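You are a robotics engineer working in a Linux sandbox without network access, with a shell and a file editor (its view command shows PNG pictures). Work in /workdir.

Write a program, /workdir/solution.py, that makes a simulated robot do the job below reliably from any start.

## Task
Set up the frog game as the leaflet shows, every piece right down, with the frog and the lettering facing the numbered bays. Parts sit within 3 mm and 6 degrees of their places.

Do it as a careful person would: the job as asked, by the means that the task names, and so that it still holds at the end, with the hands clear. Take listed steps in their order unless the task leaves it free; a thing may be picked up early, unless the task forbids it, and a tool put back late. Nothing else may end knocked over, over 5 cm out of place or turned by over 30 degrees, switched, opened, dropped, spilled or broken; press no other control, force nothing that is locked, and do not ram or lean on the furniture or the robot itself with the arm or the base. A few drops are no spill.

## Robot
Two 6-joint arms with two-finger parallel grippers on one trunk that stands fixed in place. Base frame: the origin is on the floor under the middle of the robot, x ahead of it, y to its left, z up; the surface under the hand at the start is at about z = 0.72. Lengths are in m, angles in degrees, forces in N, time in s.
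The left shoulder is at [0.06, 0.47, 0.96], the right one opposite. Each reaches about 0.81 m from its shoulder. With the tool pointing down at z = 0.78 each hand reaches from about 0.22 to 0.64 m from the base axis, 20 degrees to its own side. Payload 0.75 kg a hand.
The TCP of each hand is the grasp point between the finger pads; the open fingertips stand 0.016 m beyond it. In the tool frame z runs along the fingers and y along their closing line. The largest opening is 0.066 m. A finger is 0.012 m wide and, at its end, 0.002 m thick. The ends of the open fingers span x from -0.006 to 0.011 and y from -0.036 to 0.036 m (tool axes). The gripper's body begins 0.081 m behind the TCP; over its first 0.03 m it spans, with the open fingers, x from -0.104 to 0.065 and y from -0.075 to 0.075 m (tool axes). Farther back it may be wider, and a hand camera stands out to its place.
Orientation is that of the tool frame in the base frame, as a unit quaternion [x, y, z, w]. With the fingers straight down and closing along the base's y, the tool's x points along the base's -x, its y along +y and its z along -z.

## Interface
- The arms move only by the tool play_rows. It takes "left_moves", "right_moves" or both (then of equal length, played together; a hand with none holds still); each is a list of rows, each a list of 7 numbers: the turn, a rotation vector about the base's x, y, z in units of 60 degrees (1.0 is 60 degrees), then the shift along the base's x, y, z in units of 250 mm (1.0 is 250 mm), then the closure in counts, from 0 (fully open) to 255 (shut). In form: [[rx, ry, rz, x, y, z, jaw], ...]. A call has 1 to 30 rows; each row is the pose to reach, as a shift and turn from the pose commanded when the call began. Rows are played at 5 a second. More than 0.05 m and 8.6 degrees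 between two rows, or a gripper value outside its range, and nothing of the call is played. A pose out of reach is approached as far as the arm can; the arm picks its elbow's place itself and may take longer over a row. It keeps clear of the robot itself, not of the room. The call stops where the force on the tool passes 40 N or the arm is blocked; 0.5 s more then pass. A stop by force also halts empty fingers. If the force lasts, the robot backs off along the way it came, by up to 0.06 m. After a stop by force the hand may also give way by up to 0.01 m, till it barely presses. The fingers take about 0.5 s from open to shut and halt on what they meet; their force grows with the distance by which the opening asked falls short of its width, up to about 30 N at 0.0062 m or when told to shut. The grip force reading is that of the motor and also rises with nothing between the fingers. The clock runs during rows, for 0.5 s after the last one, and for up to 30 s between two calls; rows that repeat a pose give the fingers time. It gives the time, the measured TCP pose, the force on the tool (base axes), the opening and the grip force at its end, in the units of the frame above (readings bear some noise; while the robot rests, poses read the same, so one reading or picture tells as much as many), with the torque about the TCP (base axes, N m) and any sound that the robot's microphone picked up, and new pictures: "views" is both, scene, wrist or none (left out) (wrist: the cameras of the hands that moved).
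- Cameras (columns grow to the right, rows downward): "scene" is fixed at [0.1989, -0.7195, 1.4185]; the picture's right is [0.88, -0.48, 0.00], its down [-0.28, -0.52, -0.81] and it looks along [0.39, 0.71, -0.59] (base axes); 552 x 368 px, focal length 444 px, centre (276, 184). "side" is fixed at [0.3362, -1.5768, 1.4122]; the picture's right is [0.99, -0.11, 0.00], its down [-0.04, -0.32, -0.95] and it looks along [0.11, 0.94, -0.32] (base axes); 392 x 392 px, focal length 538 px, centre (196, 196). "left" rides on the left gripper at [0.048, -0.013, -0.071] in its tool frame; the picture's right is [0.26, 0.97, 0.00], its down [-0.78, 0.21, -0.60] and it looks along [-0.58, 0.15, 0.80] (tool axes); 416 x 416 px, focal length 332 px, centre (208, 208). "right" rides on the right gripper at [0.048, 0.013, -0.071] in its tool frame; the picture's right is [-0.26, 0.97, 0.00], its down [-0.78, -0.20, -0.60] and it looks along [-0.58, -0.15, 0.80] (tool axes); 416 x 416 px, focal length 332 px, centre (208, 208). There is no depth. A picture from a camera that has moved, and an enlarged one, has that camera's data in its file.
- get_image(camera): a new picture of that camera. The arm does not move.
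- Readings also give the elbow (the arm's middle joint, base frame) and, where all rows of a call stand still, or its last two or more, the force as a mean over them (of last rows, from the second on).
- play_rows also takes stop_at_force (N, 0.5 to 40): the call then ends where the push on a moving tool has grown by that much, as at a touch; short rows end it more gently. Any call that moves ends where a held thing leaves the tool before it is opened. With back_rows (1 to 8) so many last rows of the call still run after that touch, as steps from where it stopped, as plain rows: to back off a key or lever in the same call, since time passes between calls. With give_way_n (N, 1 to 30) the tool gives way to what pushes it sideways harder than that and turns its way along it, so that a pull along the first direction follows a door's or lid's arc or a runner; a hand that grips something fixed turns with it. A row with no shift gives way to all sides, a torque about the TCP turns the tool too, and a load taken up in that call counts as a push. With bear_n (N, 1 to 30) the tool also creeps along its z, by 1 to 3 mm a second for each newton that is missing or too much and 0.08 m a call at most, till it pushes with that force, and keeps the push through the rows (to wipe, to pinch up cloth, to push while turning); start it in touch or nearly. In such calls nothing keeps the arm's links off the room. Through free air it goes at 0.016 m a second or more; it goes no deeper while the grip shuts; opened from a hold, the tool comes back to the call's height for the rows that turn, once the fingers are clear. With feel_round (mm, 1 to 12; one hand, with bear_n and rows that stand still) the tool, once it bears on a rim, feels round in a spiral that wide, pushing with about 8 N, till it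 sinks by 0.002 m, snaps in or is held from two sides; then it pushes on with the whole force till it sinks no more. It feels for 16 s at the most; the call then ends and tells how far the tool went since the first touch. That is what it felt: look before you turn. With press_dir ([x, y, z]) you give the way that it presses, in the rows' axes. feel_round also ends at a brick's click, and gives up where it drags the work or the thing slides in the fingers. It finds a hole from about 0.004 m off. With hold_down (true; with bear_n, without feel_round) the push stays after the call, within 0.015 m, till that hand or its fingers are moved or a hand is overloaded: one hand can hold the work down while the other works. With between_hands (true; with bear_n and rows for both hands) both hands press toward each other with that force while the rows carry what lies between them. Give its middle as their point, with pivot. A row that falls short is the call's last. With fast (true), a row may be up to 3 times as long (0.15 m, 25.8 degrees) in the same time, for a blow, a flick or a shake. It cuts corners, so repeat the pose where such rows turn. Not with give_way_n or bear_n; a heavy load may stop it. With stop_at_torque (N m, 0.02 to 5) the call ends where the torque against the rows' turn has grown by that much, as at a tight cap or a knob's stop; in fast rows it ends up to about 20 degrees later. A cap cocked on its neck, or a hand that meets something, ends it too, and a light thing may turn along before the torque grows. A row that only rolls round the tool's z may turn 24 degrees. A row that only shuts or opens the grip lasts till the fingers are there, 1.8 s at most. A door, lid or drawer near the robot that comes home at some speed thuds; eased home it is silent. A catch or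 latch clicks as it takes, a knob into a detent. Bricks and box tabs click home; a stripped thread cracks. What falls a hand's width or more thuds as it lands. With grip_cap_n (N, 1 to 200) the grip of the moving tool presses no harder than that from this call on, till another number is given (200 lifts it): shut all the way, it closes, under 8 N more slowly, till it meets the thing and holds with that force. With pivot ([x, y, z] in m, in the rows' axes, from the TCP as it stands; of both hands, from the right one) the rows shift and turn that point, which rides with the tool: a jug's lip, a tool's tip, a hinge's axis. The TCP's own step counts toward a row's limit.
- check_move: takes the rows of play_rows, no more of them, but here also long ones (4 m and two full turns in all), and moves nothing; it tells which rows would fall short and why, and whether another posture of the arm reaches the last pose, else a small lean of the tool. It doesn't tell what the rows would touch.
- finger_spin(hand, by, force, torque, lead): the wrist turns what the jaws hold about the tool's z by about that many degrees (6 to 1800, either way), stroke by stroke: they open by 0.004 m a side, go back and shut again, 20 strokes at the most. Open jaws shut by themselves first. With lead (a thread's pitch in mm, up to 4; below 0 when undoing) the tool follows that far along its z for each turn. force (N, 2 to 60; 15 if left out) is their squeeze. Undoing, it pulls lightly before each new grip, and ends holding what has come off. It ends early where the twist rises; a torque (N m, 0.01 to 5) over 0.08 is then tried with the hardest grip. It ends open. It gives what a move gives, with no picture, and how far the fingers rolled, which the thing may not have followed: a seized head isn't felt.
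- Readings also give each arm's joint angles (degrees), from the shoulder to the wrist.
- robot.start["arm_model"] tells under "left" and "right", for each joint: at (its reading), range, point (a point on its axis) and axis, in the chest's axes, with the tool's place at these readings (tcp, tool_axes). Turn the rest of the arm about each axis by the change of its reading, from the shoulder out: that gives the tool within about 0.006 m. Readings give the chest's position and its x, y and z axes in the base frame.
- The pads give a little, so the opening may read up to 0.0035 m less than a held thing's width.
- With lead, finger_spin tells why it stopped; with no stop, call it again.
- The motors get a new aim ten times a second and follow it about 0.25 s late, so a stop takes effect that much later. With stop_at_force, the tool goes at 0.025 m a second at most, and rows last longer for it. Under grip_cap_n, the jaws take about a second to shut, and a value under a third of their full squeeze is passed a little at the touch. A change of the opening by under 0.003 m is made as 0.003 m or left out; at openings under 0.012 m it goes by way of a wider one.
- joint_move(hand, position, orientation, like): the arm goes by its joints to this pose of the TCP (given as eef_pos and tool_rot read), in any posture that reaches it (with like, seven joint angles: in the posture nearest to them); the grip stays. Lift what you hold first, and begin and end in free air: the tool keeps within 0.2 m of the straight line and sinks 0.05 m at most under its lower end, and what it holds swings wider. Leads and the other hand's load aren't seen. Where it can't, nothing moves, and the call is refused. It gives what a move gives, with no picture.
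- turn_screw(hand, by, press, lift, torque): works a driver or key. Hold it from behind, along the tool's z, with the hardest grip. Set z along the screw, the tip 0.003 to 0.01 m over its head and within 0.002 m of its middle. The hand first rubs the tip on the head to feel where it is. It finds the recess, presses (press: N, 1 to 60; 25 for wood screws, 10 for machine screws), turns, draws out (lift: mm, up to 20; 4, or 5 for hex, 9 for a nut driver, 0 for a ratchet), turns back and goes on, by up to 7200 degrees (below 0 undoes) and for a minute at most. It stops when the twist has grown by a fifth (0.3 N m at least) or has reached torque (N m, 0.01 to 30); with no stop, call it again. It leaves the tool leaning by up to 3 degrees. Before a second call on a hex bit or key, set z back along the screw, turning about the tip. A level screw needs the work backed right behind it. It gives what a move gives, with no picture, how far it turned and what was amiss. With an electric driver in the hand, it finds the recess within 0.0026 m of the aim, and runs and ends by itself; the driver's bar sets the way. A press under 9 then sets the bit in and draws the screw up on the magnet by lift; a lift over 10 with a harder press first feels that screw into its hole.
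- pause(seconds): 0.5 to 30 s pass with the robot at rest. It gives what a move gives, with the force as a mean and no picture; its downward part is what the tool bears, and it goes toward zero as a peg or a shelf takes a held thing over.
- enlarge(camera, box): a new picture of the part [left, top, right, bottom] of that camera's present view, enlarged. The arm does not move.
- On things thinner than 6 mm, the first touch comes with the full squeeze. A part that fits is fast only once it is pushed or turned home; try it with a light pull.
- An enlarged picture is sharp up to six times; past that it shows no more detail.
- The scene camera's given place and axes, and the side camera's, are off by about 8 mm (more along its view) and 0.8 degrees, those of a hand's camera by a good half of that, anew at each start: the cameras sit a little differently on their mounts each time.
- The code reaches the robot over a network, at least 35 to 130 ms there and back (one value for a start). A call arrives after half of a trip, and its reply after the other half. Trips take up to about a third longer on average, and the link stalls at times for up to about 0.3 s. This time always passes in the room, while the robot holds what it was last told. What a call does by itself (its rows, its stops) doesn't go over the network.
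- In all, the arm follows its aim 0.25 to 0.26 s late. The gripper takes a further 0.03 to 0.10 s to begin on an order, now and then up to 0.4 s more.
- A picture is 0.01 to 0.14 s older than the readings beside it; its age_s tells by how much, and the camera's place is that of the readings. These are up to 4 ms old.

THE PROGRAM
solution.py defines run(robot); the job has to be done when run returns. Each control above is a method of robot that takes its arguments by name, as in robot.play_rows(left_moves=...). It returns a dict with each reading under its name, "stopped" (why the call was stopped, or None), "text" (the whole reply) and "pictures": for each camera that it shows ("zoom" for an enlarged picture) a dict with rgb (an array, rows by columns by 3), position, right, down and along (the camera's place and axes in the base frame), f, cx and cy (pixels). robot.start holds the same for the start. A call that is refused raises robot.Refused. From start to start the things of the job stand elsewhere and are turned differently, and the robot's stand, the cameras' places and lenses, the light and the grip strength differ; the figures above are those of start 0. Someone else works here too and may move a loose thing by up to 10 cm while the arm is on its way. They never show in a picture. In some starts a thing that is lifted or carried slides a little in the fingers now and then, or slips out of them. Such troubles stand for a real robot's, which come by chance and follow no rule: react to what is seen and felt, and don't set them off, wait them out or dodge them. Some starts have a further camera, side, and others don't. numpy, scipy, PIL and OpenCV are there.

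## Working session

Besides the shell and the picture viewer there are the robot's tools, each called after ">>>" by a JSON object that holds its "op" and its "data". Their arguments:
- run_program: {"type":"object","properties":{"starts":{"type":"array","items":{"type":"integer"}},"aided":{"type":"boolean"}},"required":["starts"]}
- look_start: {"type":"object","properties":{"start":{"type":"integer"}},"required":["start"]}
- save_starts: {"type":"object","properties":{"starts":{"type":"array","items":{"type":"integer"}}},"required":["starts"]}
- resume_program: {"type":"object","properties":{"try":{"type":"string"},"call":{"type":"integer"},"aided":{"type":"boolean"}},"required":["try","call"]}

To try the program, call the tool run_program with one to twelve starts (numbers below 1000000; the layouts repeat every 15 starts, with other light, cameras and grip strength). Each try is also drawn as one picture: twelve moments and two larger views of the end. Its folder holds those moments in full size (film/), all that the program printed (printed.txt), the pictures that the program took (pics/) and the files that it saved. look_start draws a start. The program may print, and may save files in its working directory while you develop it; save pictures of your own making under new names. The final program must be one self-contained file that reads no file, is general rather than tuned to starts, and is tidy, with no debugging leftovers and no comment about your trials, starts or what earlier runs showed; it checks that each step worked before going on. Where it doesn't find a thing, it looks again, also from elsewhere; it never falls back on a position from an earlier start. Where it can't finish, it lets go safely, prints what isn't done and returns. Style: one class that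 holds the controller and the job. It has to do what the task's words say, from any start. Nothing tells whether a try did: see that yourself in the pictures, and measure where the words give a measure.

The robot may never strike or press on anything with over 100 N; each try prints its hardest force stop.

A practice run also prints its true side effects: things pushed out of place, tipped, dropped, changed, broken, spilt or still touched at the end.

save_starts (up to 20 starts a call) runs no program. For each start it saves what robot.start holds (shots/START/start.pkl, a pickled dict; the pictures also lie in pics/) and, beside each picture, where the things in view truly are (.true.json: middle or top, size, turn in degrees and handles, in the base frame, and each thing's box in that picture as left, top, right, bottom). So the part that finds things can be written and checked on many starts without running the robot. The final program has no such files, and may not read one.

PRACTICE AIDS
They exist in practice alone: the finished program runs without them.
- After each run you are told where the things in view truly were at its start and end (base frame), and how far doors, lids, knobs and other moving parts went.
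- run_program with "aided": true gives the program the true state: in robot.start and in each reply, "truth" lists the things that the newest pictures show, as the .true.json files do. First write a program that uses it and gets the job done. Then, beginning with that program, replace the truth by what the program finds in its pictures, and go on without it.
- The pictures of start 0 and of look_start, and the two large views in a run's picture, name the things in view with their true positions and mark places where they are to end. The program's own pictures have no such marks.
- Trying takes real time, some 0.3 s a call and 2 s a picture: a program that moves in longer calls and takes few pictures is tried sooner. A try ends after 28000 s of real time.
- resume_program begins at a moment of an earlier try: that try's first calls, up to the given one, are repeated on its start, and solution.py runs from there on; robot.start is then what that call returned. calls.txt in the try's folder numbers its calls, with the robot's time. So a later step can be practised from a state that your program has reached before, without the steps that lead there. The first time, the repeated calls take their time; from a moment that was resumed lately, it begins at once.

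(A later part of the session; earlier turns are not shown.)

```bash
cd /workdir && wc -l dev/src/*.py && grep -n STANDING dev/src/*.py; cat dev/src/10_geom.py dev/src/20_models.py
```

```text
  235 dev/src/10_geom.py
  305 dev/src/20_models.py
   83 dev/src/25_paint.py
  158 dev/src/30_filter.py
  108 dev/src/40_track.py
  227 dev/src/45_look.py
  184 dev/src/50_plan.py
  190 dev/src/60_move.py
  208 dev/src/70_handle.py
  163 dev/src/80_job.py
 1861 total
dev/src/50_plan.py:130:                    costs += [min(cost, grip.cost + 3) if name in STANDING else cost] * len(seats)
"""Sets up the frog game with two soft arms, guided by their hand cameras.

One Kalman filter holds the arms' calibration and the pose of every thing. It is fed by
fitting the things' outlines to pictures; while one hand works, the other one watches.
Lengths are in millimetres and angles in degrees, but a twist is (radians, millimetres).
"""
from collections import Counter
from itertools import islice, product
from types import SimpleNamespace as Record

import cv2
import numpy as np
from numpy.linalg import norm
from scipy.spatial import ConvexHull
from scipy.spatial.transform import Rotation

# Raised where a step does not go as planned; the job then looks again and starts it anew.
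Setback = RuntimeError


# ---------------------------------------------------------------------------- poses

def shift(x=0.0, y=0.0, z=0.0):
    pose = np.eye(4)
    pose[:3, 3] = x, y, z
    return pose


def turn(axis, angle):
    i, j = {'x': (1, 2), 'y': (2, 0), 'z': (0, 1)}[axis]
    pose = np.eye(4)
    pose[i, i] = pose[j, j] = np.cos(np.radians(angle))
    pose[j, i] = np.sin(np.radians(angle))
    pose[i, j] = -pose[j, i]
    return pose


def upright(x, y, z, yaw=0.0):
    return shift(x, y, z) @ turn('z', yaw)


def yaw_of(pose):
    return np.degrees(np.arctan2(pose[1, 0], pose[0, 0]))


def wrap(angle):
    return (angle + 180) % 360 - 180


def inv(pose):
    back = np.eye(4)
    back[:3, :3] = pose[:3, :3].T
    back[:3, 3] = -pose[:3, 3] @ pose[:3, :3]
    return back


def apply(pose, points):
    return np.asarray(points) @ pose[:3, :3].T + pose[:3, 3]


def unit(vectors):
    return vectors / (norm(vectors, axis=-1, keepdims=True) + 1e-12)


def exp(twist):
    pose = shift(*twist[3:])
    pose[:3, :3] = Rotation.from_rotvec(twist[:3]).as_matrix()
    return pose


def log(pose):
    return np.r_[Rotation.from_matrix(pose[:3, :3]).as_rotvec(), pose[:3, 3]]


def adjoint(pose):
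    """Takes a twist in the pose's own frame to the frame in which the pose is given."""
    matrix = np.zeros((6, 6))
    matrix[:3, :3] = matrix[3:, 3:] = pose[:3, :3]
    matrix[3:, :3] = np.cross(pose[:3, 3], pose[:3, :3].T).T
    return matrix


def spread(degrees, millimetres):
    """The covariance of a twist with these standard deviations."""
    return np.diag(np.r_[np.radians(degrees) * np.ones(3), np.ones(3) * millimetres] ** 2)


def eased(count):
    """Shares of a way, up to 1, that begin and end gently."""
    steps = np.minimum(np.minimum(np.arange(count) + 1, count - np.arange(count)), 4)
    return steps.cumsum() / steps.sum()


def circle(count):
    angles = np.arange(count) * 2 * np.pi / count
    return np.c_[np.cos(angles), np.sin(angles), np.zeros(count)]


# --------------------------------------------------------------------------- solids

def convex(points, paint, frame=np.eye(4)):
    """The convex hull of points given in a frame, whose axes also align its bounding box."""
    points = np.asarray(points, float)
    low, high = points.min(0), points.max(0)
    hull = ConvexHull(apply(frame, points))
    normals = hull.equations[:, :3]
    edges = [(*np.delete(hull.simplices[a], k), a, b)
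             for a, others in enumerate(hull.neighbors) for k, b in enumerate(others)
             if a < b and normals[a] @ normals[b] < 0.99999]
    return Record(paint=paint, frame=frame @ shift(*(low + high) / 2), half=(high - low) / 2,
                  hull=hull, edges=np.array(edges), round=False,
                  planes=np.unique(hull.equations.round(6), axis=0))


def box(xs, ys, zs, paint, frame=np.eye(4)):
    return convex(list(product(xs, ys, zs)), paint, frame)


def plate(corners, thickness, paint):
    return convex([(x, y * thickness, z) for x, z in corners for y in (-0.5, 0.5)], paint)


def rod(rings, paint, frame):
    """A turned solid along the frame's z, from (radius, z) pairs."""
    return convex(np.vstack([circle(16) * r + [0, 0, z] for r, z in rings]), paint, frame)


def egg(centre, radii, pitch, paint):
    rings = [circle(12) * np.cos(a) + [0, 0, np.sin(a)] for a in np.radians(range(-88, 89, 22))]
    solid = convex(np.vstack(rings) * radii, paint, shift(*centre) @ turn('x', pitch))
    solid.round = True
    return solid


def shape(solids, holes=(), step=8.0):
    """A rigid thing: solids, holes in its plane z = 0, and points all over its skin."""
    points = []
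    for solid in solids:
        for a, b, c in solid.hull.points[solid.hull.simplices]:
            n = int(max(norm(a - b), norm(b - c), norm(c - a)) / step) + 1
            i, j = np.triu_indices(n + 1)
            points.append(a + np.outer(i / n, b - a) + np.outer(1 - j / n, c - a))
    points = np.vstack([solid.hull.points for solid in solids] + points)
    low, high = points.min(0), points.max(0)
    keep = np.unique(np.floor(points / step), axis=0, return_index=True)[1]
    return Record(solids=solids, holes=holes, skin=points[keep], paint=solids[0].paint,
                  centre=(low + high) / 2, half=(high - low) / 2)


def box_distance(points, half):
    """Signed distance from a box about the origin."""
    beyond = np.abs(points) - half
    return norm(np.maximum(beyond, 0), axis=-1) + np.minimum(beyond.max(-1), 0)


def hit(solid, eyes, rays):
    """How far each ray runs before it enters the solid."""
    if solid.round:
        start = apply(inv(solid.frame), eyes) / solid.half
        way = rays @ solid.frame[:3, :3] / solid.half
        a, b = (way * way).sum(1), (way * start).sum(1)
        root = b * b - a * ((start * start).sum(1) - 1)
        return np.where((root > 0) & (b < 0), (-b - np.sqrt(np.abs(root))) / a, np.inf)
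    slope = rays @ solid.planes[:, :3].T + 1e-12
    reach = -(eyes @ solid.planes[:, :3].T + solid.planes[:, 3]) / slope
    enter = np.where(slope < 0, reach, -np.inf).max(1)
    leave = np.where(slope > 0, reach, np.inf).min(1)
    return np.where((enter < leave) & (enter > 0), enter, np.inf)


def cast(scene, eyes, targets):
    """Distance, owner and paint of what the rays towards the targets meet first."""
    eyes = np.broadcast_to(eyes, targets.shape)
    rays = unit(targets - eyes)
    depth = np.full(len(rays), np.inf)
    owner, paint = np.full((2, len(rays)), '', object)

    def passing(start, way, centre, radius):
        offset = centre - start
        along = np.maximum((offset * way).sum(1), 0)
        return np.flatnonzero((offset * offset).sum(1) - along ** 2 < radius ** 2)

    for name, pose, form in scene:
        near = passing(eyes, rays, apply(pose, form.centre), norm(form.half))
        start, way = apply(inv(pose), eyes[near]), rays[near] @ pose[:3, :3]
        for solid in form.solids if len(near) else ():
            some = passing(start, way, solid.frame[:3, 3], norm(solid.half))
            if len(some):
                reach = hit(solid, start[some], way[some])
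                first = reach < depth[near[some]]
                index = near[some[first]]
                depth[index], owner[index], paint[index] = reach[first], name, solid.paint
    return depth, owner, paint


def silhouette(solid, eye, step):
    """Points along a solid's outline as seen from the eye, and the outward normals there."""
    if solid.round:
        seen_from = apply(inv(solid.frame), eye) / solid.half
        across = np.linalg.svd(seen_from[None])[2][[1, 2, 0]]
        far = seen_from @ seen_from
        ring = circle(int(2 * np.pi * solid.half.mean() / step) + 3) @ across
        ring = ring * np.sqrt(abs(1 - 1 / far)) + seen_from / far
        return (apply(solid.frame, ring * solid.half),
                unit(ring / solid.half) @ solid.frame[:3, :3].T)
    facing = solid.hull.equations @ np.r_[eye, 1] > 0
    edges = solid.edges[facing[solid.edges[:, 2]] != facing[solid.edges[:, 3]]]
    start, end = solid.hull.points[edges[:, 0]], solid.hull.points[edges[:, 1]]
    lengths = norm(end - start, axis=1)
    marks = np.arange(step / 2, lengths.sum() - 1e-6, step)
    index = np.searchsorted(lengths.cumsum(), marks)
    way = unit(end - start)[index]
    points = end[index] - way * (lengths.cumsum()[index] - marks)[:, None]
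    normals = unit(np.cross(way, points - eye))
    outward = np.sign((normals * (points - solid.hull.points.mean(0))).sum(1))
    return points, normals * outward[:, None]


def rim(hole, eye, step):
    """The same for the dark inside of a chamfered hole, round or square."""
    if len(hole) == 3:
        flat = circle(max(8, int(2 * np.pi * hole[2] / step)))
        points = flat * hole[2]
    else:
        flat = np.repeat(circle(4), 5, axis=0)
        along = np.tile(np.linspace(-0.65, 0.65, 5), 4)[:, None]
        points = (flat + flat[:, [1, 0, 2]] * along) * [*hole[2:], 0]
    points = points + [*hole[:2], 0]
    view = eye - points
    chamfer_hidden = (view * flat).sum(1) > view[:, 2]
    points = points + CHAMFER * np.where(chamfer_hidden[:, None], flat, [0, 0, -1])
    normals = unit(np.cross(np.cross([0, 0, 1], flat), view))
    return points, normals * np.sign((normals * flat).sum(1))[:, None]


# ------------------------------------------------------------------------- the game
# A part's origin is the middle of the face it rests on when seated; a base's origin is
# the middle of its top. The case's bays, the frog and the lettering face their own -y.

TABLE = 720.0
PEG = 15.0
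CHAMFER = 1.2
BOTH = (-1, 1)


def peg(x, width, thickness, paint):
    return box((x - width / 2, x + width / 2), (-thickness / 2, thickness / 2), (-PEG, 0), paint)


def frog_shape():
    solids = [egg((0, 4, 29), (20.9, 32.8, 19.6), -38, 'frog'),
              egg((0, -19, 58.7), (21.9, 23, 8.1), -42.6, 'frog'),
              egg((0, -24, 39.7), (22, 22, 6.1), -4, 'frog'),
              egg((0, -18.7, 48.7), (18, 15, 10.7), -22, 'red'),
              convex(np.vstack([circle(32) * [28, 34.1, 0] + [0, 0, z] for z in (0, 4.6)]), 'frog'),
              peg(0, 32, 24, 'vague')]
    for side in BOTH:
        solids += [egg((19.5 * side, 12.8, 15.9), (8.3, 19.1, 12.6), -20, 'frog'),
                   egg((12 * side, -11.8, 63.8), (6.3, 6.3, 6.3), 0, 'frog'),
                   egg((14.8 * side, -13.9, 66.9), (3.6, 3.6, 3.6), 0, 'vague'),
                   egg((16 * side, -19, 15), (4.5, 4.5, 15), -15, 'vague')]
    return shape(solids, step=6)


def post_shape():
    horn = np.array([(3.6, 30.5), (11, 30.5), (11, 45), (7, 45), (3.6, 40)])
    return shape([box((-11, 11), (-4, 4), (0, 30.5), 'black'), peg(0, 14, 8, 'black')]
                 + [plate(horn * [side, 1], 8, 'black') for side in BOTH], step=4)


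def wheel_shape():
    along_x = turn('y', 90)
    return shape([box((-23, 23), (-20, 20), (-1.1, 1.1), 'red', turn('x', 45 * side))
                  for side in BOTH]
                 + [rod([(5, -26), (6.3, -24), (6.3, 24), (5, 26)], 'red', along_x),
                    rod([(3, -41), (3, 41)], 'vague', along_x)], step=4)


def hoop_shape():
    solids = [rod([(3, -4.6), (3, 4.6)], 'brass', shift(z=31) @ turn('y', -angle) @ shift(21.6))
              for angle in np.arange(11.25, 180, 22.5)]
    for side in BOTH:
        solids += [rod([(3, -PEG), (3, 31)], 'brass', shift(22 * side)),
                   rod([(6, 0), (6, 2.5), (3.5, 4)], 'brass', shift(22 * side))]
    return shape(solids, step=4)


def side_shape():
    corners = [(-83.75, 0), (83.75, 0), (83.75, 85), (38.75, 85), (-83.75, 40)]
    return shape([plate(corners, 9, 'red')] + [peg(45 * side, 24, 9, 'vague') for side in BOTH])


def back_shape():
    heights = (120, 119.4, 118, 115.3, 111, 104.5, 90.5)
    top = [(129.4 * side * i / 6, z) for i, z in enumerate(heights) for side in BOTH]
    return shape([plate([(-129.4, 0), (129.4, 0)] + top, 9, 'green'),
                  box((-110, 110), (-4.7, -4), (57.7, 62.3), 'yellow')]
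                 + [peg(70 * side, 28, 9, 'vague') for side in BOTH])


def case_shape():
    pairs = [(70, 103, 14.4, 4.9), (125, 58.7, 4.9, 12.4), (125, -31.3, 4.9, 12.4),
             (72, 45, 17), (80, -25, 17), (102, -62, 3.4), (58, -62, 3.4), (31, -70, 4.4, 7.4)]
    holes = [(0, -70, 18), (0, 40, 16.4, 12.4)]
    holes += [(hole[0] * side, *hole[1:]) for hole in pairs for side in BOTH]
    return shape([box((-140, 140), (-120, 120), (-18, 0), 'wood'),
                  box((-140, 140), (-120, 120), (-62, -18), 'green')], holes, 15)


SHAPES = {'case': case_shape(), 'frog': frog_shape(), 'post': post_shape(),
          'wheel': wheel_shape(), 'hoop': hoop_shape(), 'back': back_shape(),
          'side': side_shape(),
          'block': shape([box((-95, 95), (-70, 70), (-23, 0), 'wood')], step=15),
          'rack': shape([box((-100, 100), (-75, 75), (-23, 0), 'wood')], step=15)}


def stances(name):
    """The poses in which a thing can rest on the plane z = 0, the proper one first."""
    if name in ('post', 'hoop', 'back', 'side'):
        downs = [(0, side, 0) for side in BOTH]
    else:
        downs = [(0, 0, -1)]
    if name == 'frog':
        downs += [(0, 0.71, 0.7)] + [down for side in BOTH for down in (
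            (0.99 * side, -0.06, 0.09), (0.94 * side, 0.17, 0.28), (0.41 * side, 0.71, 0.57), (0, 0.56 * side, -0.83))]
    corners = np.vstack([solid.hull.points for solid in SHAPES[name].solids])
    poses = []
    for down in downs:
        pose = exp(np.r_[Rotation.align_vectors([[0, 0, -1]], [down])[0].as_rotvec(), 0, 0, 0])
        poses.append(shift(*-apply(pose, SHAPES[name].centre)[:2], -apply(pose, corners)[:, 2].min()) @ pose)
    return poses


STANCES = {name: stances(name) for name in SHAPES}

# Weights in newtons.
WEIGHT = {'frog': 4.5, 'back': 1.5, 'side': 0.6, 'case': 13.0, 'rack': 3.0, 'block': 3.0}
TABLE_FRICTION = 0.6

# The parts' places in the case, in the leaflet's order.
SEATS = {'frog': shift(0, 40),
         'post 1': upright(-31, -70, 0, 90), 'post 2': upright(31, -70, 0, 90),
         'wheel': shift(0, -70, 33.5),
         'hoop 1': shift(-80, -62), 'hoop 2': shift(80, -62),
         'back board': shift(0, 103),
         'side board 1': upright(-125, 13.7, 0, 90), 'side board 2': upright(125, 13.7, 0, 90)}

# The sockets in which the parts come.
PACKED = {'post 1': ('block', upright(-70, 35, 0, 90)), 'post 2': ('block', upright(-20, 35, 0, 90)),
          'hoop 1': ('block', shift(-45, -45)), 'hoop 2': ('block', shift(45, -45)),
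          'back board': ('rack', shift(0, 55)),
          'side board 1': ('rack', shift(0, -55)), 'side board 2': ('rack', shift())}


SOCKETS = [(name, 'case', seat) for name, seat in SEATS.items()] + [(name, *PACKED[name]) for name in PACKED]

# The play of a part in its socket.
SEATED = {'frog': spread((0.2, 0.2, 1), 0.3), 'post': spread((1.2, 0.4, 1.5), 0.3),
          'wheel': spread((20, 0.3, 0.6), 0.5), 'hoop': spread((0.8, 0.2, 0.5), 0.3),
          'back': spread((0.8, 0.1, 0.2), 0.3), 'side': spread((0.8, 0.1, 0.3), 0.3)}

# Parts of the table to look at in turn.
SURVEY = [(450, -20), (520, -280), (520, 330), (680, -250), (330, -150), (450, 40), (660, 50),
          (500, -450), (330, 300), (700, 330)]


BASES = ('case', 'block', 'rack')


def kind(name):
    return name.split()[0]


# ------------------------------------------------------------------------ the robot

SHOULDER = {'left': np.array([60.0, 470, 960]), 'right': np.array([60.0, -470, 960])}
MIRROR = {'left': np.array([-1, 1, 1, -1, 1, -1]), 'right': np.ones(6)}
OTHER = {'left': 'right', 'right': 'left'}
UPPER_ARM, FOREARM, HAND, ELBOW_SET = 305.9, 300.0, 200.0, 11.24
LOWEST = np.array([-25, -75, 38, -150, 15, -166])
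HIGHEST = np.array([125, 64, 160, 150, 117, 166])
LEEWAY = 8.0
REST = np.array([5.0, -45, 125, 0, 90, 0])
# A step of the joints that raises the tool.
HOIST = np.array([0.0, -9, 0, 0, 7, 0])
# The share of a row that one degree of each joint takes at the most.
PACE = np.array([0.33, 0.33, 0.22, 0.14, 0.14, 0.14])
# Degrees that a joint gives to one newton, for each millimetre that a degree of it moves the tool.
SOFTNESS = np.array([0.03, 0.014, 0.018, 0.05, 0.08, 0.05])
OPEN = 66.0
TIP = 16.0
BERTH = {'left': 25, 'right': 25, 'stand': 12}
SPARE = 16.0
STANDOFF = 60.0
LIFT = 45.0
PUSH_GAP = 16.0
AWKWARD = 7.5
LADEN_BEND = 60.0

FINGER = shape([convex([(x * half, y, z) for half, ys, z in
                        ((6, (0, 2.5), TIP), (28, (5, 27), -54), (28, (5, 27), -81))
                        for x in BOTH for y in ys], 'black')], step=6)
PALM = shape([box((-25, 25), (-75, 75), (-112, -81), 'black'),
              box((-60, 35), (-36, 36), (-215, -112), 'black'),
              box((-104, -55), (-25, 25), (-155, -102), 'black'),
              box((42, 66), (-26, 26), (-112, -69), 'black')], step=14)
LIMB = shape([box((-32, 32), (-38, 38), (0, FOREARM), 'black')], step=35)
STAND = shape([box((-240, 160), (-640, 640), (TABLE, 842), 'black')], step=200)
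ROOM = [('table', shift(500, 0, TABLE - 50), (900, 900, 50)),
        ('leaflet', shift(900, 20, 860), (170, 150, 140)),
        ('wall', shift(500, 760, 1000), (900, 100, 900)),
        ('wall', shift(500, -800, 1000), (900, 100, 900))]


def links(hand, joints):
    """The frames of the six joints, and last that of the tool, seen from the shoulder."""
    a = joints * MIRROR[hand]
    elbow = turn('y', ELBOW_SET) @ shift(z=UPPER_ARM) @ turn('y', a[2] - ELBOW_SET)
    frames = [turn('z', a[0])]
    for step in (turn('y', a[1]), elbow, shift(z=FOREARM) @ turn('z', a[3]),
                 turn('y', a[4]), turn('z', a[5]), shift(z=HAND)):
        frames.append(frames[-1] @ step)
    return frames


def joint_twists(hand, joints, base):
    """The twist that one degree of each joint makes, with the shoulder at this pose."""
    twists = [adjoint(base @ frame)[:, axis] for frame, axis in zip(links(hand, joints), (2, 1, 1, 2, 1, 2))]
    return np.transpose(twists) * np.radians(MIRROR[hand])


def give(hand, joints, force):
    """How far the joints' commands have to lead for the tool to exert this force."""
    tool = links(hand, joints)[-1][:3, 3]
    return force @ joint_twists(hand, joints, shift(*-tool))[3:] * SOFTNESS


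def read_joints(hand, reply):
    """The joint readings, refined by the tool's position, which is rounded more finely."""
    joints = np.delete(reply[hand + '_joint angles'], 2)
    tool = links(hand, joints)[-1][:3, 3]
    rest = np.array(reply[hand + '_eef_pos']) * 1000 - SHOULDER[hand] - tool
    return joints + np.linalg.pinv(joint_twists(hand, joints, shift(*-tool))[3:]) @ rest


def strides(hand, path):
    """The share of a full row that each step of a joint path takes."""
    tools = [links(hand, joints)[-1] for joints in path]
    twists = np.array([log(inv(a) @ b) for a, b in zip(tools, tools[1:])])
    return np.max([np.degrees(norm(twists[:, :3], axis=1)) / 8.6, norm(twists[:, 3:], axis=1) / 50,
                   np.abs(np.diff(path, axis=0)).max(1) / 9], axis=0)


def solve(hand, tool, leeway):
    """The joints for a tool pose seen from the shoulder, or None beyond easy reach."""
    wrist = tool[:3, 3] - HAND * tool[:3, 2]
    far = norm(wrist)
    if not 100 < far < UPPER_ARM + FOREARM:
        return None
    swing = np.degrees(np.arctan2(wrist[1], wrist[0]))
    inner = np.arccos((UPPER_ARM ** 2 + far ** 2 - FOREARM ** 2) / (2 * UPPER_ARM * far))
    lean = np.degrees(np.arccos(wrist[2] / far) - inner)
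    bend = np.degrees(np.arccos((far ** 2 - UPPER_ARM ** 2 - FOREARM ** 2)
                                / (2 * UPPER_ARM * FOREARM)))
    rest = (turn('z', swing) @ turn('y', lean + bend)).T @ tool
    twists = np.degrees([np.arctan2(rest[1, 2], rest[0, 2]), np.arccos(np.clip(rest[2, 2], -1, 1)),
                         np.arctan2(rest[2, 1], -rest[2, 0])])
    joints = np.array([swing, lean - ELBOW_SET, bend + ELBOW_SET, *twists]) * MIRROR[hand]
    return joints if np.maximum(LOWEST - joints, joints - HIGHEST).max() < leeway else None


def grasp(pad, yaw, lean, width, cost=0.0, depth=7.0, frame=np.eye(4), rough=False):
    """Tool poses in a thing's frame, with the fingertips this deep beyond the pad point.

    A rough grasp only serves to shift a thing about on the table."""
    tool = frame @ upright(*pad, yaw) @ turn('y', 180 - lean) @ shift(z=depth - TIP)
    return [Record(tool=tool @ turn('z', roll), width=width, cost=cost + (lean / 25) ** 2, rough=rough,
                   opening=min(OPEN, width + SPARE) if width else 0) for roll in (0, 180)]


def head_grasp(slope, lean):
    """A grasp from the frog's chin to its eyes, with the closing line at this slope."""
    middle, width = {42: ((0, -26, 54), 47.5), 76: ((0, -31, 54.5), 39.5)}[slope]
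    return grasp((0, 0, 0), 0, lean, width, 3, 19 if slope == 42 else 12, shift(*middle) @ turn('x', slope), True)


def grasp_table():
    table = {kind(name): [] for name in SEATS}
    for lean in range(-70, 71, 10):
        table['frog'] += grasp((0, 1, 31), 90, lean, 41, depth=3 + abs(lean) / 15)
        table['post'] += grasp((0, 0, 26), 0, lean, 8) + grasp((0, 0, 33), 90, lean, 22, 1.5)
        table['hoop'] += grasp((0, 0, 25), 90, lean, 50, 1, 10)
        for side in BOTH if abs(lean) <= 60 else ():
            # The pads lie along the bow, so that it cannot roll between them.
            bow = np.radians(np.clip(20 + side * lean, 5, 90))
            table['hoop'] += grasp((21 * side * np.cos(bow), 0, 31 + 21 * np.sin(bow)), 0, lean, 6,
                                   2 * (side * lean < -25), 13)
        table['frog'] += head_grasp(42, lean) + head_grasp(76, lean)
        for roll in range(0, 360, 90):
            table['wheel'] += grasp((0, 0, 13), 0, lean, 30, 0, 11, turn('x', roll))
            if abs(lean) < 40:
                table['wheel'] += grasp((0, 0, 16), 0, lean, 2.3, 4, 6, turn('x', roll + 45))
        for x, z in ((0, 108), (-50 * np.sign(lean), 104)):
            table['back'] += grasp((x, 0, z), 0, lean, 9, abs(x) / 15, 14)
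        for x, z in ((5, 60), (50, 70) if lean < 0 else (-40, 44)):
            table['side'] += grasp((x, 0, z), 0, lean, 9, abs(x) / 20, 14)
    return {name: [grip for grip in grips if box_distance(
        apply(grip.tool, PALM.skin) - SHAPES[name].centre, SHAPES[name].half).min() > 3]
        for name, grips in table.items()}


def handle_table():
    """For each thing, places at which it slides a base along: pinched, or pushed when shut."""
    leans = range(-30, 31, 15)
    webs = [(0, -102, 0, 35)] + [web for side in BOTH for web in (
        (117 * side, -25, 90, 46), (113 * side, 45, 90, 54), (76 * side, 10, 6.5 * side, 39))]
    sites = {'case': [((x, y, -3), yaw, leans, width, 0, 10) for x, y, yaw, width in webs],
             'side': [((x, 0, 25), 0, range(-45, 46, 15), 9, 0, 7) for x in (-55, 0, 55)],
             'post': [((0, 0, 16), yaw, range(-60, 61, 15), width, 1, 7) for yaw, width in ((0, 8), (90, 22))],
             'rack': [], 'block': []}
    for name, yaw, along in product(('case', 'rack', 'block'), (0, 90, 180, 270), (-0.8, -0.4, 0, 0.4, 0.8)):
        half = SHAPES[name].half
        pad = apply(turn('z', yaw), [-1, along, 0]) * half - [0, 0, 0.8 * half[2]]
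        sites[name].append((pad, yaw, (25, 35, 45, 55), 0, 2, -PUSH_GAP))
    for (x, y, *size), yaw in product(SHAPES['case'].holes, range(0, 360, 30)):
        if size == [17]:
            sites['case'].append((apply(upright(x, y, -18, yaw), [8, 0, 0]), yaw, (10, 20, 30), 0, 12, -PUSH_GAP))
    return {name: [Record(pad=np.array(pad), grips=[grip for lean in leans for grip in grasp(pad, yaw, lean, *rest)],
                          inward=None if rest[0] else turn('z', yaw)[:3, 0])
                   for pad, yaw, leans, *rest in places] for name, places in sites.items()}


GRASPS = grasp_table()
HANDLES = handle_table()
# Turns of a part that make no difference in its seat.
TWINS = {name: [turn('z', yaw) @ turn('x', roll)
                for yaw in ((0, 180) if name in ('post', 'hoop', 'wheel') else (0,))
                for roll in (range(0, 360, 15) if name == 'wheel' else (0,))] for name in GRASPS}
```

```bash
cd /workdir && cat dev/src/25_paint.py dev/src/30_filter.py dev/src/40_track.py
```

```text
# ------------------------------------------------------------------------- pictures

# Paints that a picture does not tell apart from the one named.
ALIKE = {'black': ('black', 'green'), 'green': ('green', 'black', 'frog'),
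         'frog': ('frog', 'green'), 'red': ('red',), 'brass': ('brass', 'yellow'),
         'yellow': ('yellow', 'brass', 'wood'), 'wood': ('wood', 'brass', 'yellow')}


def ramp(values, low, high):
    return np.clip((values - low) / (high - low), 0, 1)


def paint_maps(rgb):
    """For each paint, how much every pixel looks like it, from 0 to about 1."""
    logs = np.log(cv2.GaussianBlur(rgb, (0, 0), 0.6) + 12)
    red, green, blue = logs.transpose(2, 0, 1)
    light = logs.max(2)
    warm = ramp(red - green, -0.15, -0.03) * ramp(red - green, 0.95, 0.7)
    return {'red': ramp(red - green, 0.35, 0.85) * ramp(green - blue, 0.7, 0.35),
            'frog': ramp(green - red, -0.05, 0.25) * ramp(green - blue, 0.1, 0.5),
            'green': np.maximum(ramp(green - red, 0, 0.35) * ramp(green - blue, 0.9, 0.5),
                                0.6 * ramp(light, 4.4, 3.6)),
            'black': 1.3 * ramp(light, 5.2, 3.5) * ramp(light - logs.min(2), 1.2, 0.45),
            'brass': ramp(green - blue, 0.3, 1.1) * ramp(red - green, -0.2, -0.03),
            'yellow': ramp(green - blue, 0.15, 0.5) * warm,
            'wood': ramp((green - blue) * (1 + ramp(light, 5.48, 5.58)), 0.08, 0.38)
            * warm * ramp(light, 3.6, 4.4),
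            'hole': 1.8 * ramp(light, 5.45, 3.2)}


def view_of(picture):
    rgb = picture['rgb'].astype(np.float32)
    return Record(rgb=cv2.GaussianBlur(rgb, (0, 0), 0.7), paints=paint_maps(rgb), blurred={},
                  f=picture['f'], centre=np.array([picture['cx'], picture['cy']]) - 0.5,
                  size=np.array(rgb.shape[1::-1]))


def project(view, points):
    return points[..., :2] / np.maximum(points[..., 2:], 1) * view.f + view.centre


def sample(image, pixels):
    return cv2.remap(image, pixels.astype(np.float32), None, cv2.INTER_LINEAR,
                     borderMode=cv2.BORDER_REPLICATE)


def contrast(view, outline, poses, blur):
    """For each pose before the camera, how well the paints end at the outline."""
    rotations = poses[:, :3, :3].transpose(0, 2, 1)
    points = outline.points @ rotations + poses[:, None, :3, 3]
    aside = outline.normals @ rotations * (points[..., 2:] * (1.2 * blur + 0.5) / view.f)
    inner, outer = project(view, points - aside), project(view, points + aside)
    shown = ((inner > 0) & (inner < view.size)).all(2)
    total = np.zeros(len(poses))
    for paint in set(outline.paints):
        if (paint, blur) not in view.blurred:
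            view.blurred[paint, blur] = cv2.GaussianBlur(view.paints[paint], (0, 0), blur)
        image, mine = view.blurred[paint, blur], outline.paints == paint
        steps = sample(image, inner[:, mine]) - sample(image, outer[:, mine])
        total += (np.clip(steps, -0.1, 0.4) * shown[:, mine]).sum(1)
    return total / len(outline.paints)


def find_edges(view, pixels, normals, paints, reach):
    """How far along each normal its paint ends, in pixels; NaN where it does not."""
    steps = np.arange(-np.ceil(reach) - 3, np.ceil(reach) + 3.1, 0.5)
    lines = pixels[:, None] + normals[:, None] * steps[:, None]
    colours = sample(view.rgb, lines)
    painted = np.zeros(lines.shape[:2])
    for paint in set(paints):
        painted[paints == paint] = sample(view.paints[paint], lines[paints == paint])
    slope = norm(colours[:, 6:-4] - colours[:, 4:-6], axis=2)
    before, peak, after = slope[:, :-2], slope[:, 1:-1], slope[:, 2:]
    drop = painted[:, 1:-11] - painted[:, 11:-1]
    steps = steps[6:-6]
    merit = ((peak >= before) & (peak > after) & (peak > 5) & (drop > 0.2)) * (
        np.minimum(drop, 0.6) * peak ** 0.3 * np.exp(-0.7 * (steps / reach) ** 2))
    best = np.arange(len(merit)), merit.argmax(1)
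    curve = np.minimum(before[best] - 2 * peak[best] + after[best], -1e-6)
    found = steps[best[1]] + 0.25 * (before[best] - after[best]) / curve
    return np.where(merit[best] > 0, found, np.nan)


class FrogGame:
    """The controller and the job."""

    def __init__(self, robot):
        self.robot = robot
        self.random = np.random.default_rng(0)
        self.cov = np.zeros((0, 0))
        self.frames = {}
        self.arms = {}
        for hand in OTHER:
            self.add_arm(hand, robot.start)
        self.things = [*BASES, *SEATS]
        self.known = set()
        self.done = set()
        self.homes = {}
        self.failures = Counter()
        self.moves = Counter()
        self.tries = Counter()
        for name in self.things:
            self.add_frame(name, None, np.eye(4), spread(0, 0))

    # ------------------------------------------------------------------- the filter

    def add_state(self, cov):
        slot = slice(len(self.cov), len(self.cov) + 6)
        self.cov = np.pad(self.cov, (0, 6))
        self.cov[slot, slot] = cov
        return slot

    def add_frame(self, name, parent, local, cov):
        self.frames[name] = Record(parent=parent, local=local, slot=self.add_state(cov))

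    def add_arm(self, hand, start):
        read = read_joints(hand, start)
        slot = self.add_state(np.diag([1.2, 0.8, 0.8, 2.5, 2.5, 2.5]) ** 2)
        self.arms[hand] = Record(read=read, offsets=np.zeros(6), slot=slot, command=read,
                                 heading=np.ones(6), learnt=np.zeros((2, 6)), in_step=False,
                                 gap=OPEN, jaw=0, grip=None, engaged=False, force=np.zeros(3))
        picture = start['pictures'][hand]
        camera = shift(*np.array(picture['position']) * 1000 - SHOULDER[hand])
        axes = np.c_[picture['right'], picture['down'], picture['along']]
        camera[:3, :3] = Rotation.from_matrix(axes).as_matrix()
        self.arms[hand].lens = view_of(picture)
        self.add_frame(hand + ' base', None, shift(*SHOULDER[hand]), spread(0.45, 3))
        self.add_frame(hand, hand + ' base', np.eye(4), spread(0.12, 0.5))
        self.add_frame(hand + ' camera', hand, inv(links(hand, read)[-1]) @ camera, spread(0.4, 3.5))

    def pose(self, name):
        if name is None:
            return np.eye(4)
        frame = self.frames[name]
        if name in self.arms:
            return self.tool_at(name, self.joints(name))
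        return self.pose(frame.parent) @ frame.local

    def joints(self, hand):
        return self.arms[hand].read + self.arms[hand].offsets

    def tool_at(self, hand, joints):
        return self.pose(hand + ' base') @ links(hand, joints)[-1] @ self.frames[hand].local

    def joints_for(self, hand, tool, leeway=0):
        return solve(hand, inv(self.pose(hand + ' base')) @ tool @ inv(self.frames[hand].local), leeway)

    def sensitivity(self, name):
        """How a frame moves, as a twist in the base frame, with the filter's state."""
        matrix = np.zeros((6, len(self.cov)))
        while name is not None:
            matrix[:, self.frames[name].slot] = adjoint(self.pose(name))
            if name in self.arms:
                matrix[:, self.arms[name].slot] = joint_twists(name, self.joints(name), self.pose(name + ' base'))
            name = self.frames[name].parent
        return matrix

    def relative(self, name, other):
        """The same, in the frame's own axes and as seen from another frame."""
        return adjoint(inv(self.pose(name))) @ (self.sensitivity(name) - self.sensitivity(other))

    def correct(self, matrix, information, pull):
        """The Kalman update for a measurement of matrix @ state, in information form."""
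        cross = self.cov @ matrix.T
        gain = cross @ np.linalg.inv(np.eye(6) + information @ matrix @ cross)
        change = gain @ pull
        self.cov = self.cov - gain @ information @ cross.T
        # A large correction is only as good as its linearisation.
        self.cov = (self.cov + self.cov.T) / 2 + np.diag((0.06 * change) ** 2)
        for frame in self.frames.values():
            frame.local = frame.local @ exp(change[frame.slot])
        for arm in self.arms.values():
            arm.offsets = arm.offsets + change[arm.slot]

    def loosen(self, name, cov):
        slot = self.frames[name].slot
        self.cov[slot, slot] += cov

    def assume(self, name, parent, local, cov):
        """Forgets where a thing was and takes it to be at this pose in the parent."""
        frame = self.frames[name]
        frame.parent, frame.local = parent, local
        self.cov[frame.slot] = self.cov[:, frame.slot] = 0
        self.loosen(name, cov)
        self.known.add(name)

    def attach(self, name, parent):
        """Lets a thing ride with another frame from now on."""
        frame = self.frames[name]
        step = np.eye(len(self.cov))
        step[frame.slot] = self.relative(name, parent)
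        self.cov = step @ self.cov @ step.T
        frame.local, frame.parent = inv(self.pose(parent)) @ self.pose(name), parent

    def take_readings(self, reply):
        for hand, arm in self.arms.items():
            read = read_joints(hand, reply)
            moved = norm(read - arm.read)
            arm.read, arm.gap = read, reply[hand + '_finger_gap'] * 1000
            arm.force = np.array(reply[hand + '_ft_force'])
            if moved > 0.2:
                # What the calibration does not explain fades as the posture changes.
                frame, kept = self.frames[hand], 0.9 * np.exp(-moved / 20)
                frame.local = exp(log(frame.local) * kept)
                self.cov[frame.slot] *= kept
                self.cov[:, frame.slot] *= kept
                self.loosen(hand, spread(0.12, 0.5) * (1 - kept ** 2))
        return reply

    def family(self, name):
        """A thing and all that rides on it."""
        riders = [other for other in self.things
                  if other in self.known and self.frames[other].parent == name]
        return [name] + [member for rider in riders for member in self.family(rider)]

    def weight(self, name):
        return sum(WEIGHT.get(kind(member), 0) for member in self.family(name))

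    def held(self, hand):
        return next(iter(self.family(hand)[1:]), None)

    def root(self, name):
        """The free-standing or held thing on which this one rides."""
        parent = self.frames[name].parent
        return self.root(parent) if parent in self.things else name

    def arm_parts(self, hand, joints, gap):
        frames = [self.pose(hand + ' base') @ frame for frame in links(hand, joints)]
        parts = [(frames[1] @ turn('y', ELBOW_SET), LIMB), (frames[2], LIMB), (frames[-1], PALM)]
        parts += [(frames[-1] @ turn('z', side) @ shift(y=gap / 2), FINGER) for side in (0, 180)]
        return [(hand, pose, form) for pose, form in parts]

    def scene(self, without=()):
        """Name, pose and shape of all that is known to be there, the arms included."""
        scene = [(name, self.pose(name), SHAPES[kind(name)])
                 for name in self.things if name in self.known]
        scene.append(('stand', np.eye(4), STAND))
        for hand, arm in self.arms.items():
            scene += self.arm_parts(hand, self.joints(hand), arm.gap)
        return [item for item in scene if item[0] not in without]

    # ----------------------------------------------------------------------- seeing

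    def outline(self, view, camera, pose, members, scene, count=260, bare=False):
        """The visible outline of things that ride on one pose, in that pose's frame.

        Bare, it is that of the first thing alone."""
        eye = camera[:3, 3]
        pixel = norm(pose[:3, 3] - eye) / view.f
        placed = [(name, pose @ local, SHAPES[kind(name)]) for name, local in members]
        pieces = []
        for name, place, form in placed[:1] if bare else placed:
            seen_from = apply(inv(place), eye)
            step = max(2.5 * pixel, norm(form.half) / 22)
            for solid in form.solids:
                if solid.paint in ALIKE and (name != 'case' or solid.paint == 'wood'):
                    pieces.append((name, place, solid.paint, *silhouette(solid, seen_from, step)))
            for hole in form.holes if seen_from[2] > 20 else ():
                pieces.append((name, place, 'hole', *rim(hole, seen_from, 4)))
        points = np.vstack([apply(place, spots) for _, place, _, spots, _ in pieces])
        normals = np.vstack([ways @ place[:3, :3].T for _, place, _, _, ways in pieces])
        sizes = [len(piece[3]) for piece in pieces]
        owners = np.repeat([piece[0] for piece in pieces], sizes)
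        paints = np.repeat([piece[2] for piece in pieces], sizes)
        seen = apply(inv(camera), points)
        pixels = project(view, seen)
        keep = np.flatnonzero(((pixels > 4) & (pixels < view.size - 4)).all(1) & (seen[:, 2] > 30))

        scene = scene + placed
        distance = norm(points[keep] - eye, axis=1)
        aside = normals[keep] * np.maximum(2.5 * distance / view.f, 0.9)[:, None]
        _, inner_owner, inner_paint = cast(scene, eye, points[keep] - 0.5 * unit(aside))
        depth, outer_owner, outer_paint = cast(scene, eye, points[keep] + aside)
        clear = (inner_paint == paints[keep]) & (depth > distance - 1.5 * norm(aside, axis=1))
        for paint, alike in ALIKE.items():
            clear &= (paints[keep] != paint) | ~np.isin(outer_paint, alike + ('vague',))
        clear = np.where(paints[keep] == 'hole', outer_owner == owners[keep], clear)
        share = np.isin(inner_owner, [name for name, _ in members]).sum() / len(points)
        keep = keep[clear & (inner_owner == owners[keep])]
        keep = keep[np.linspace(0, len(keep) - 1, min(count, len(keep))).astype(int)]
        return Record(points=apply(inv(pose), points[keep]), paints=paints[keep],
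                      normals=normals[keep] @ pose[:3, :3], share=share)

    @staticmethod
    def edge_rows(view, outline, seen):
        """The outline's pixels and normals, and how a twist moves it along those normals."""
        points = apply(seen, outline.points)
        pixels = project(view, points)
        across = outline.normals @ seen[:2, :3].T
        scale = view.f / np.maximum(points[:, 2], 1) / norm(across, axis=1)
        rows = np.c_[np.cross(outline.points, outline.normals), outline.normals] * scale[:, None]
        return pixels, unit(across), rows

    def search(self, view, outline, seen, cov):
        """The twist, likely under this covariance, at which the outline fits best."""
        values, vectors = np.linalg.eigh(cov)
        root = vectors * np.sqrt(np.maximum(values, 0))
        effect = self.edge_rows(view, outline, seen)[2] @ root
        _, sizes, axes = np.linalg.svd(effect / np.sqrt(len(effect)), full_matrices=False)
        root = root @ axes.T
        widest = project(view, apply(seen, outline.points)).std(0).max() / 3
        blurs = [blur for blur in (16, 8, 4, 2, 1) if blur <= max(1, min(sizes[0] / 2, widest))]
        guesses = np.vstack([np.zeros(6), self.random.normal(size=(900, 6)) * 1.2])
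        for blur in np.repeat(blurs, 2):
            twists = guesses @ root.T
            poses = np.tile(np.eye(4), (len(twists), 1, 1))
            poses[:, :3, :3] = Rotation.from_rotvec(twists[:, :3]).as_matrix()
            poses[:, :3, 3] = twists[:, 3:]
            merit = contrast(view, outline, seen @ poses, blur)
            best = guesses[np.argsort(-merit * np.exp(-0.006 * (guesses ** 2).sum(1)))[:20]]
            steps = self.random.normal(size=(12, 20, 6)) * np.minimum(0.35 * blur / (sizes + 1e-9), 0.4)
            guesses = np.vstack([best, *(best + steps)])
        return root @ best[0]

    def align(self, view, camera, pose, members, cov, bare=False):
        """Fits an outline to a picture, from a pose that is uncertain by this covariance."""
        scene = self.scene([name for name, _ in members])
        fit = Record(twist=np.zeros(6), score=0.0, count=0, matched=0, share=0)
        seen = inv(camera) @ pose
        outline = self.outline(view, camera, pose, members, scene, 130, bare)
        if len(outline.points) < 12:
            return fit
        twist = self.search(view, outline, seen, cov)
        blunt = max(0.5, 0.2 * view.f / norm(seen[:3, 3]))
        for reach in (9, 6, 4.5, 3.5, 3):
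            if reach in (9, 3.5):
                outline = self.outline(view, camera, pose @ exp(twist), members, scene, 260, bare)
                if len(outline.points) < 12:
                    return fit
            pixels, normals, rows = self.edge_rows(view, outline, seen @ exp(twist))
            offsets = find_edges(view, pixels, normals, outline.paints, reach * blunt + 1)
            found = ~np.isnan(offsets)
            rows, paints = rows[found], outline.paints[found]
            aims = offsets[found] + rows @ twist
            noise = blunt * np.where(paints == 'wood', 2, 1)
            for _ in range(4):
                # Blur and glare shift all the edges of one paint alike.
                scatter = np.diag(noise ** 2 + (3 * (aims - rows @ twist) / reach) ** 2)
                weighted = np.linalg.solve(scatter + (paints[:, None] == paints) * (0.4 * blunt) ** 2, rows).T
                fit.information, fit.pull = weighted @ rows, weighted @ aims
                twist = cov @ np.linalg.solve(np.eye(6) + fit.information @ cov, fit.pull)
        # Where it is dark on both sides, a missing edge says little.
        sides = pixels[:, None] + normals[:, None] * np.array([[-3], [3]])
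        murky = (sample(view.paints['black'], sides).min(1) > 0.85) & ~found
        fit.twist, fit.count, fit.share = twist, len(found) - 0.8 * murky.sum(), outline.share * (1 - murky.mean())
        fit.matched = np.exp(-((aims - rows @ twist) / (3 * noise)) ** 2).sum()
        fit.score = fit.matched / fit.count
        return fit
```

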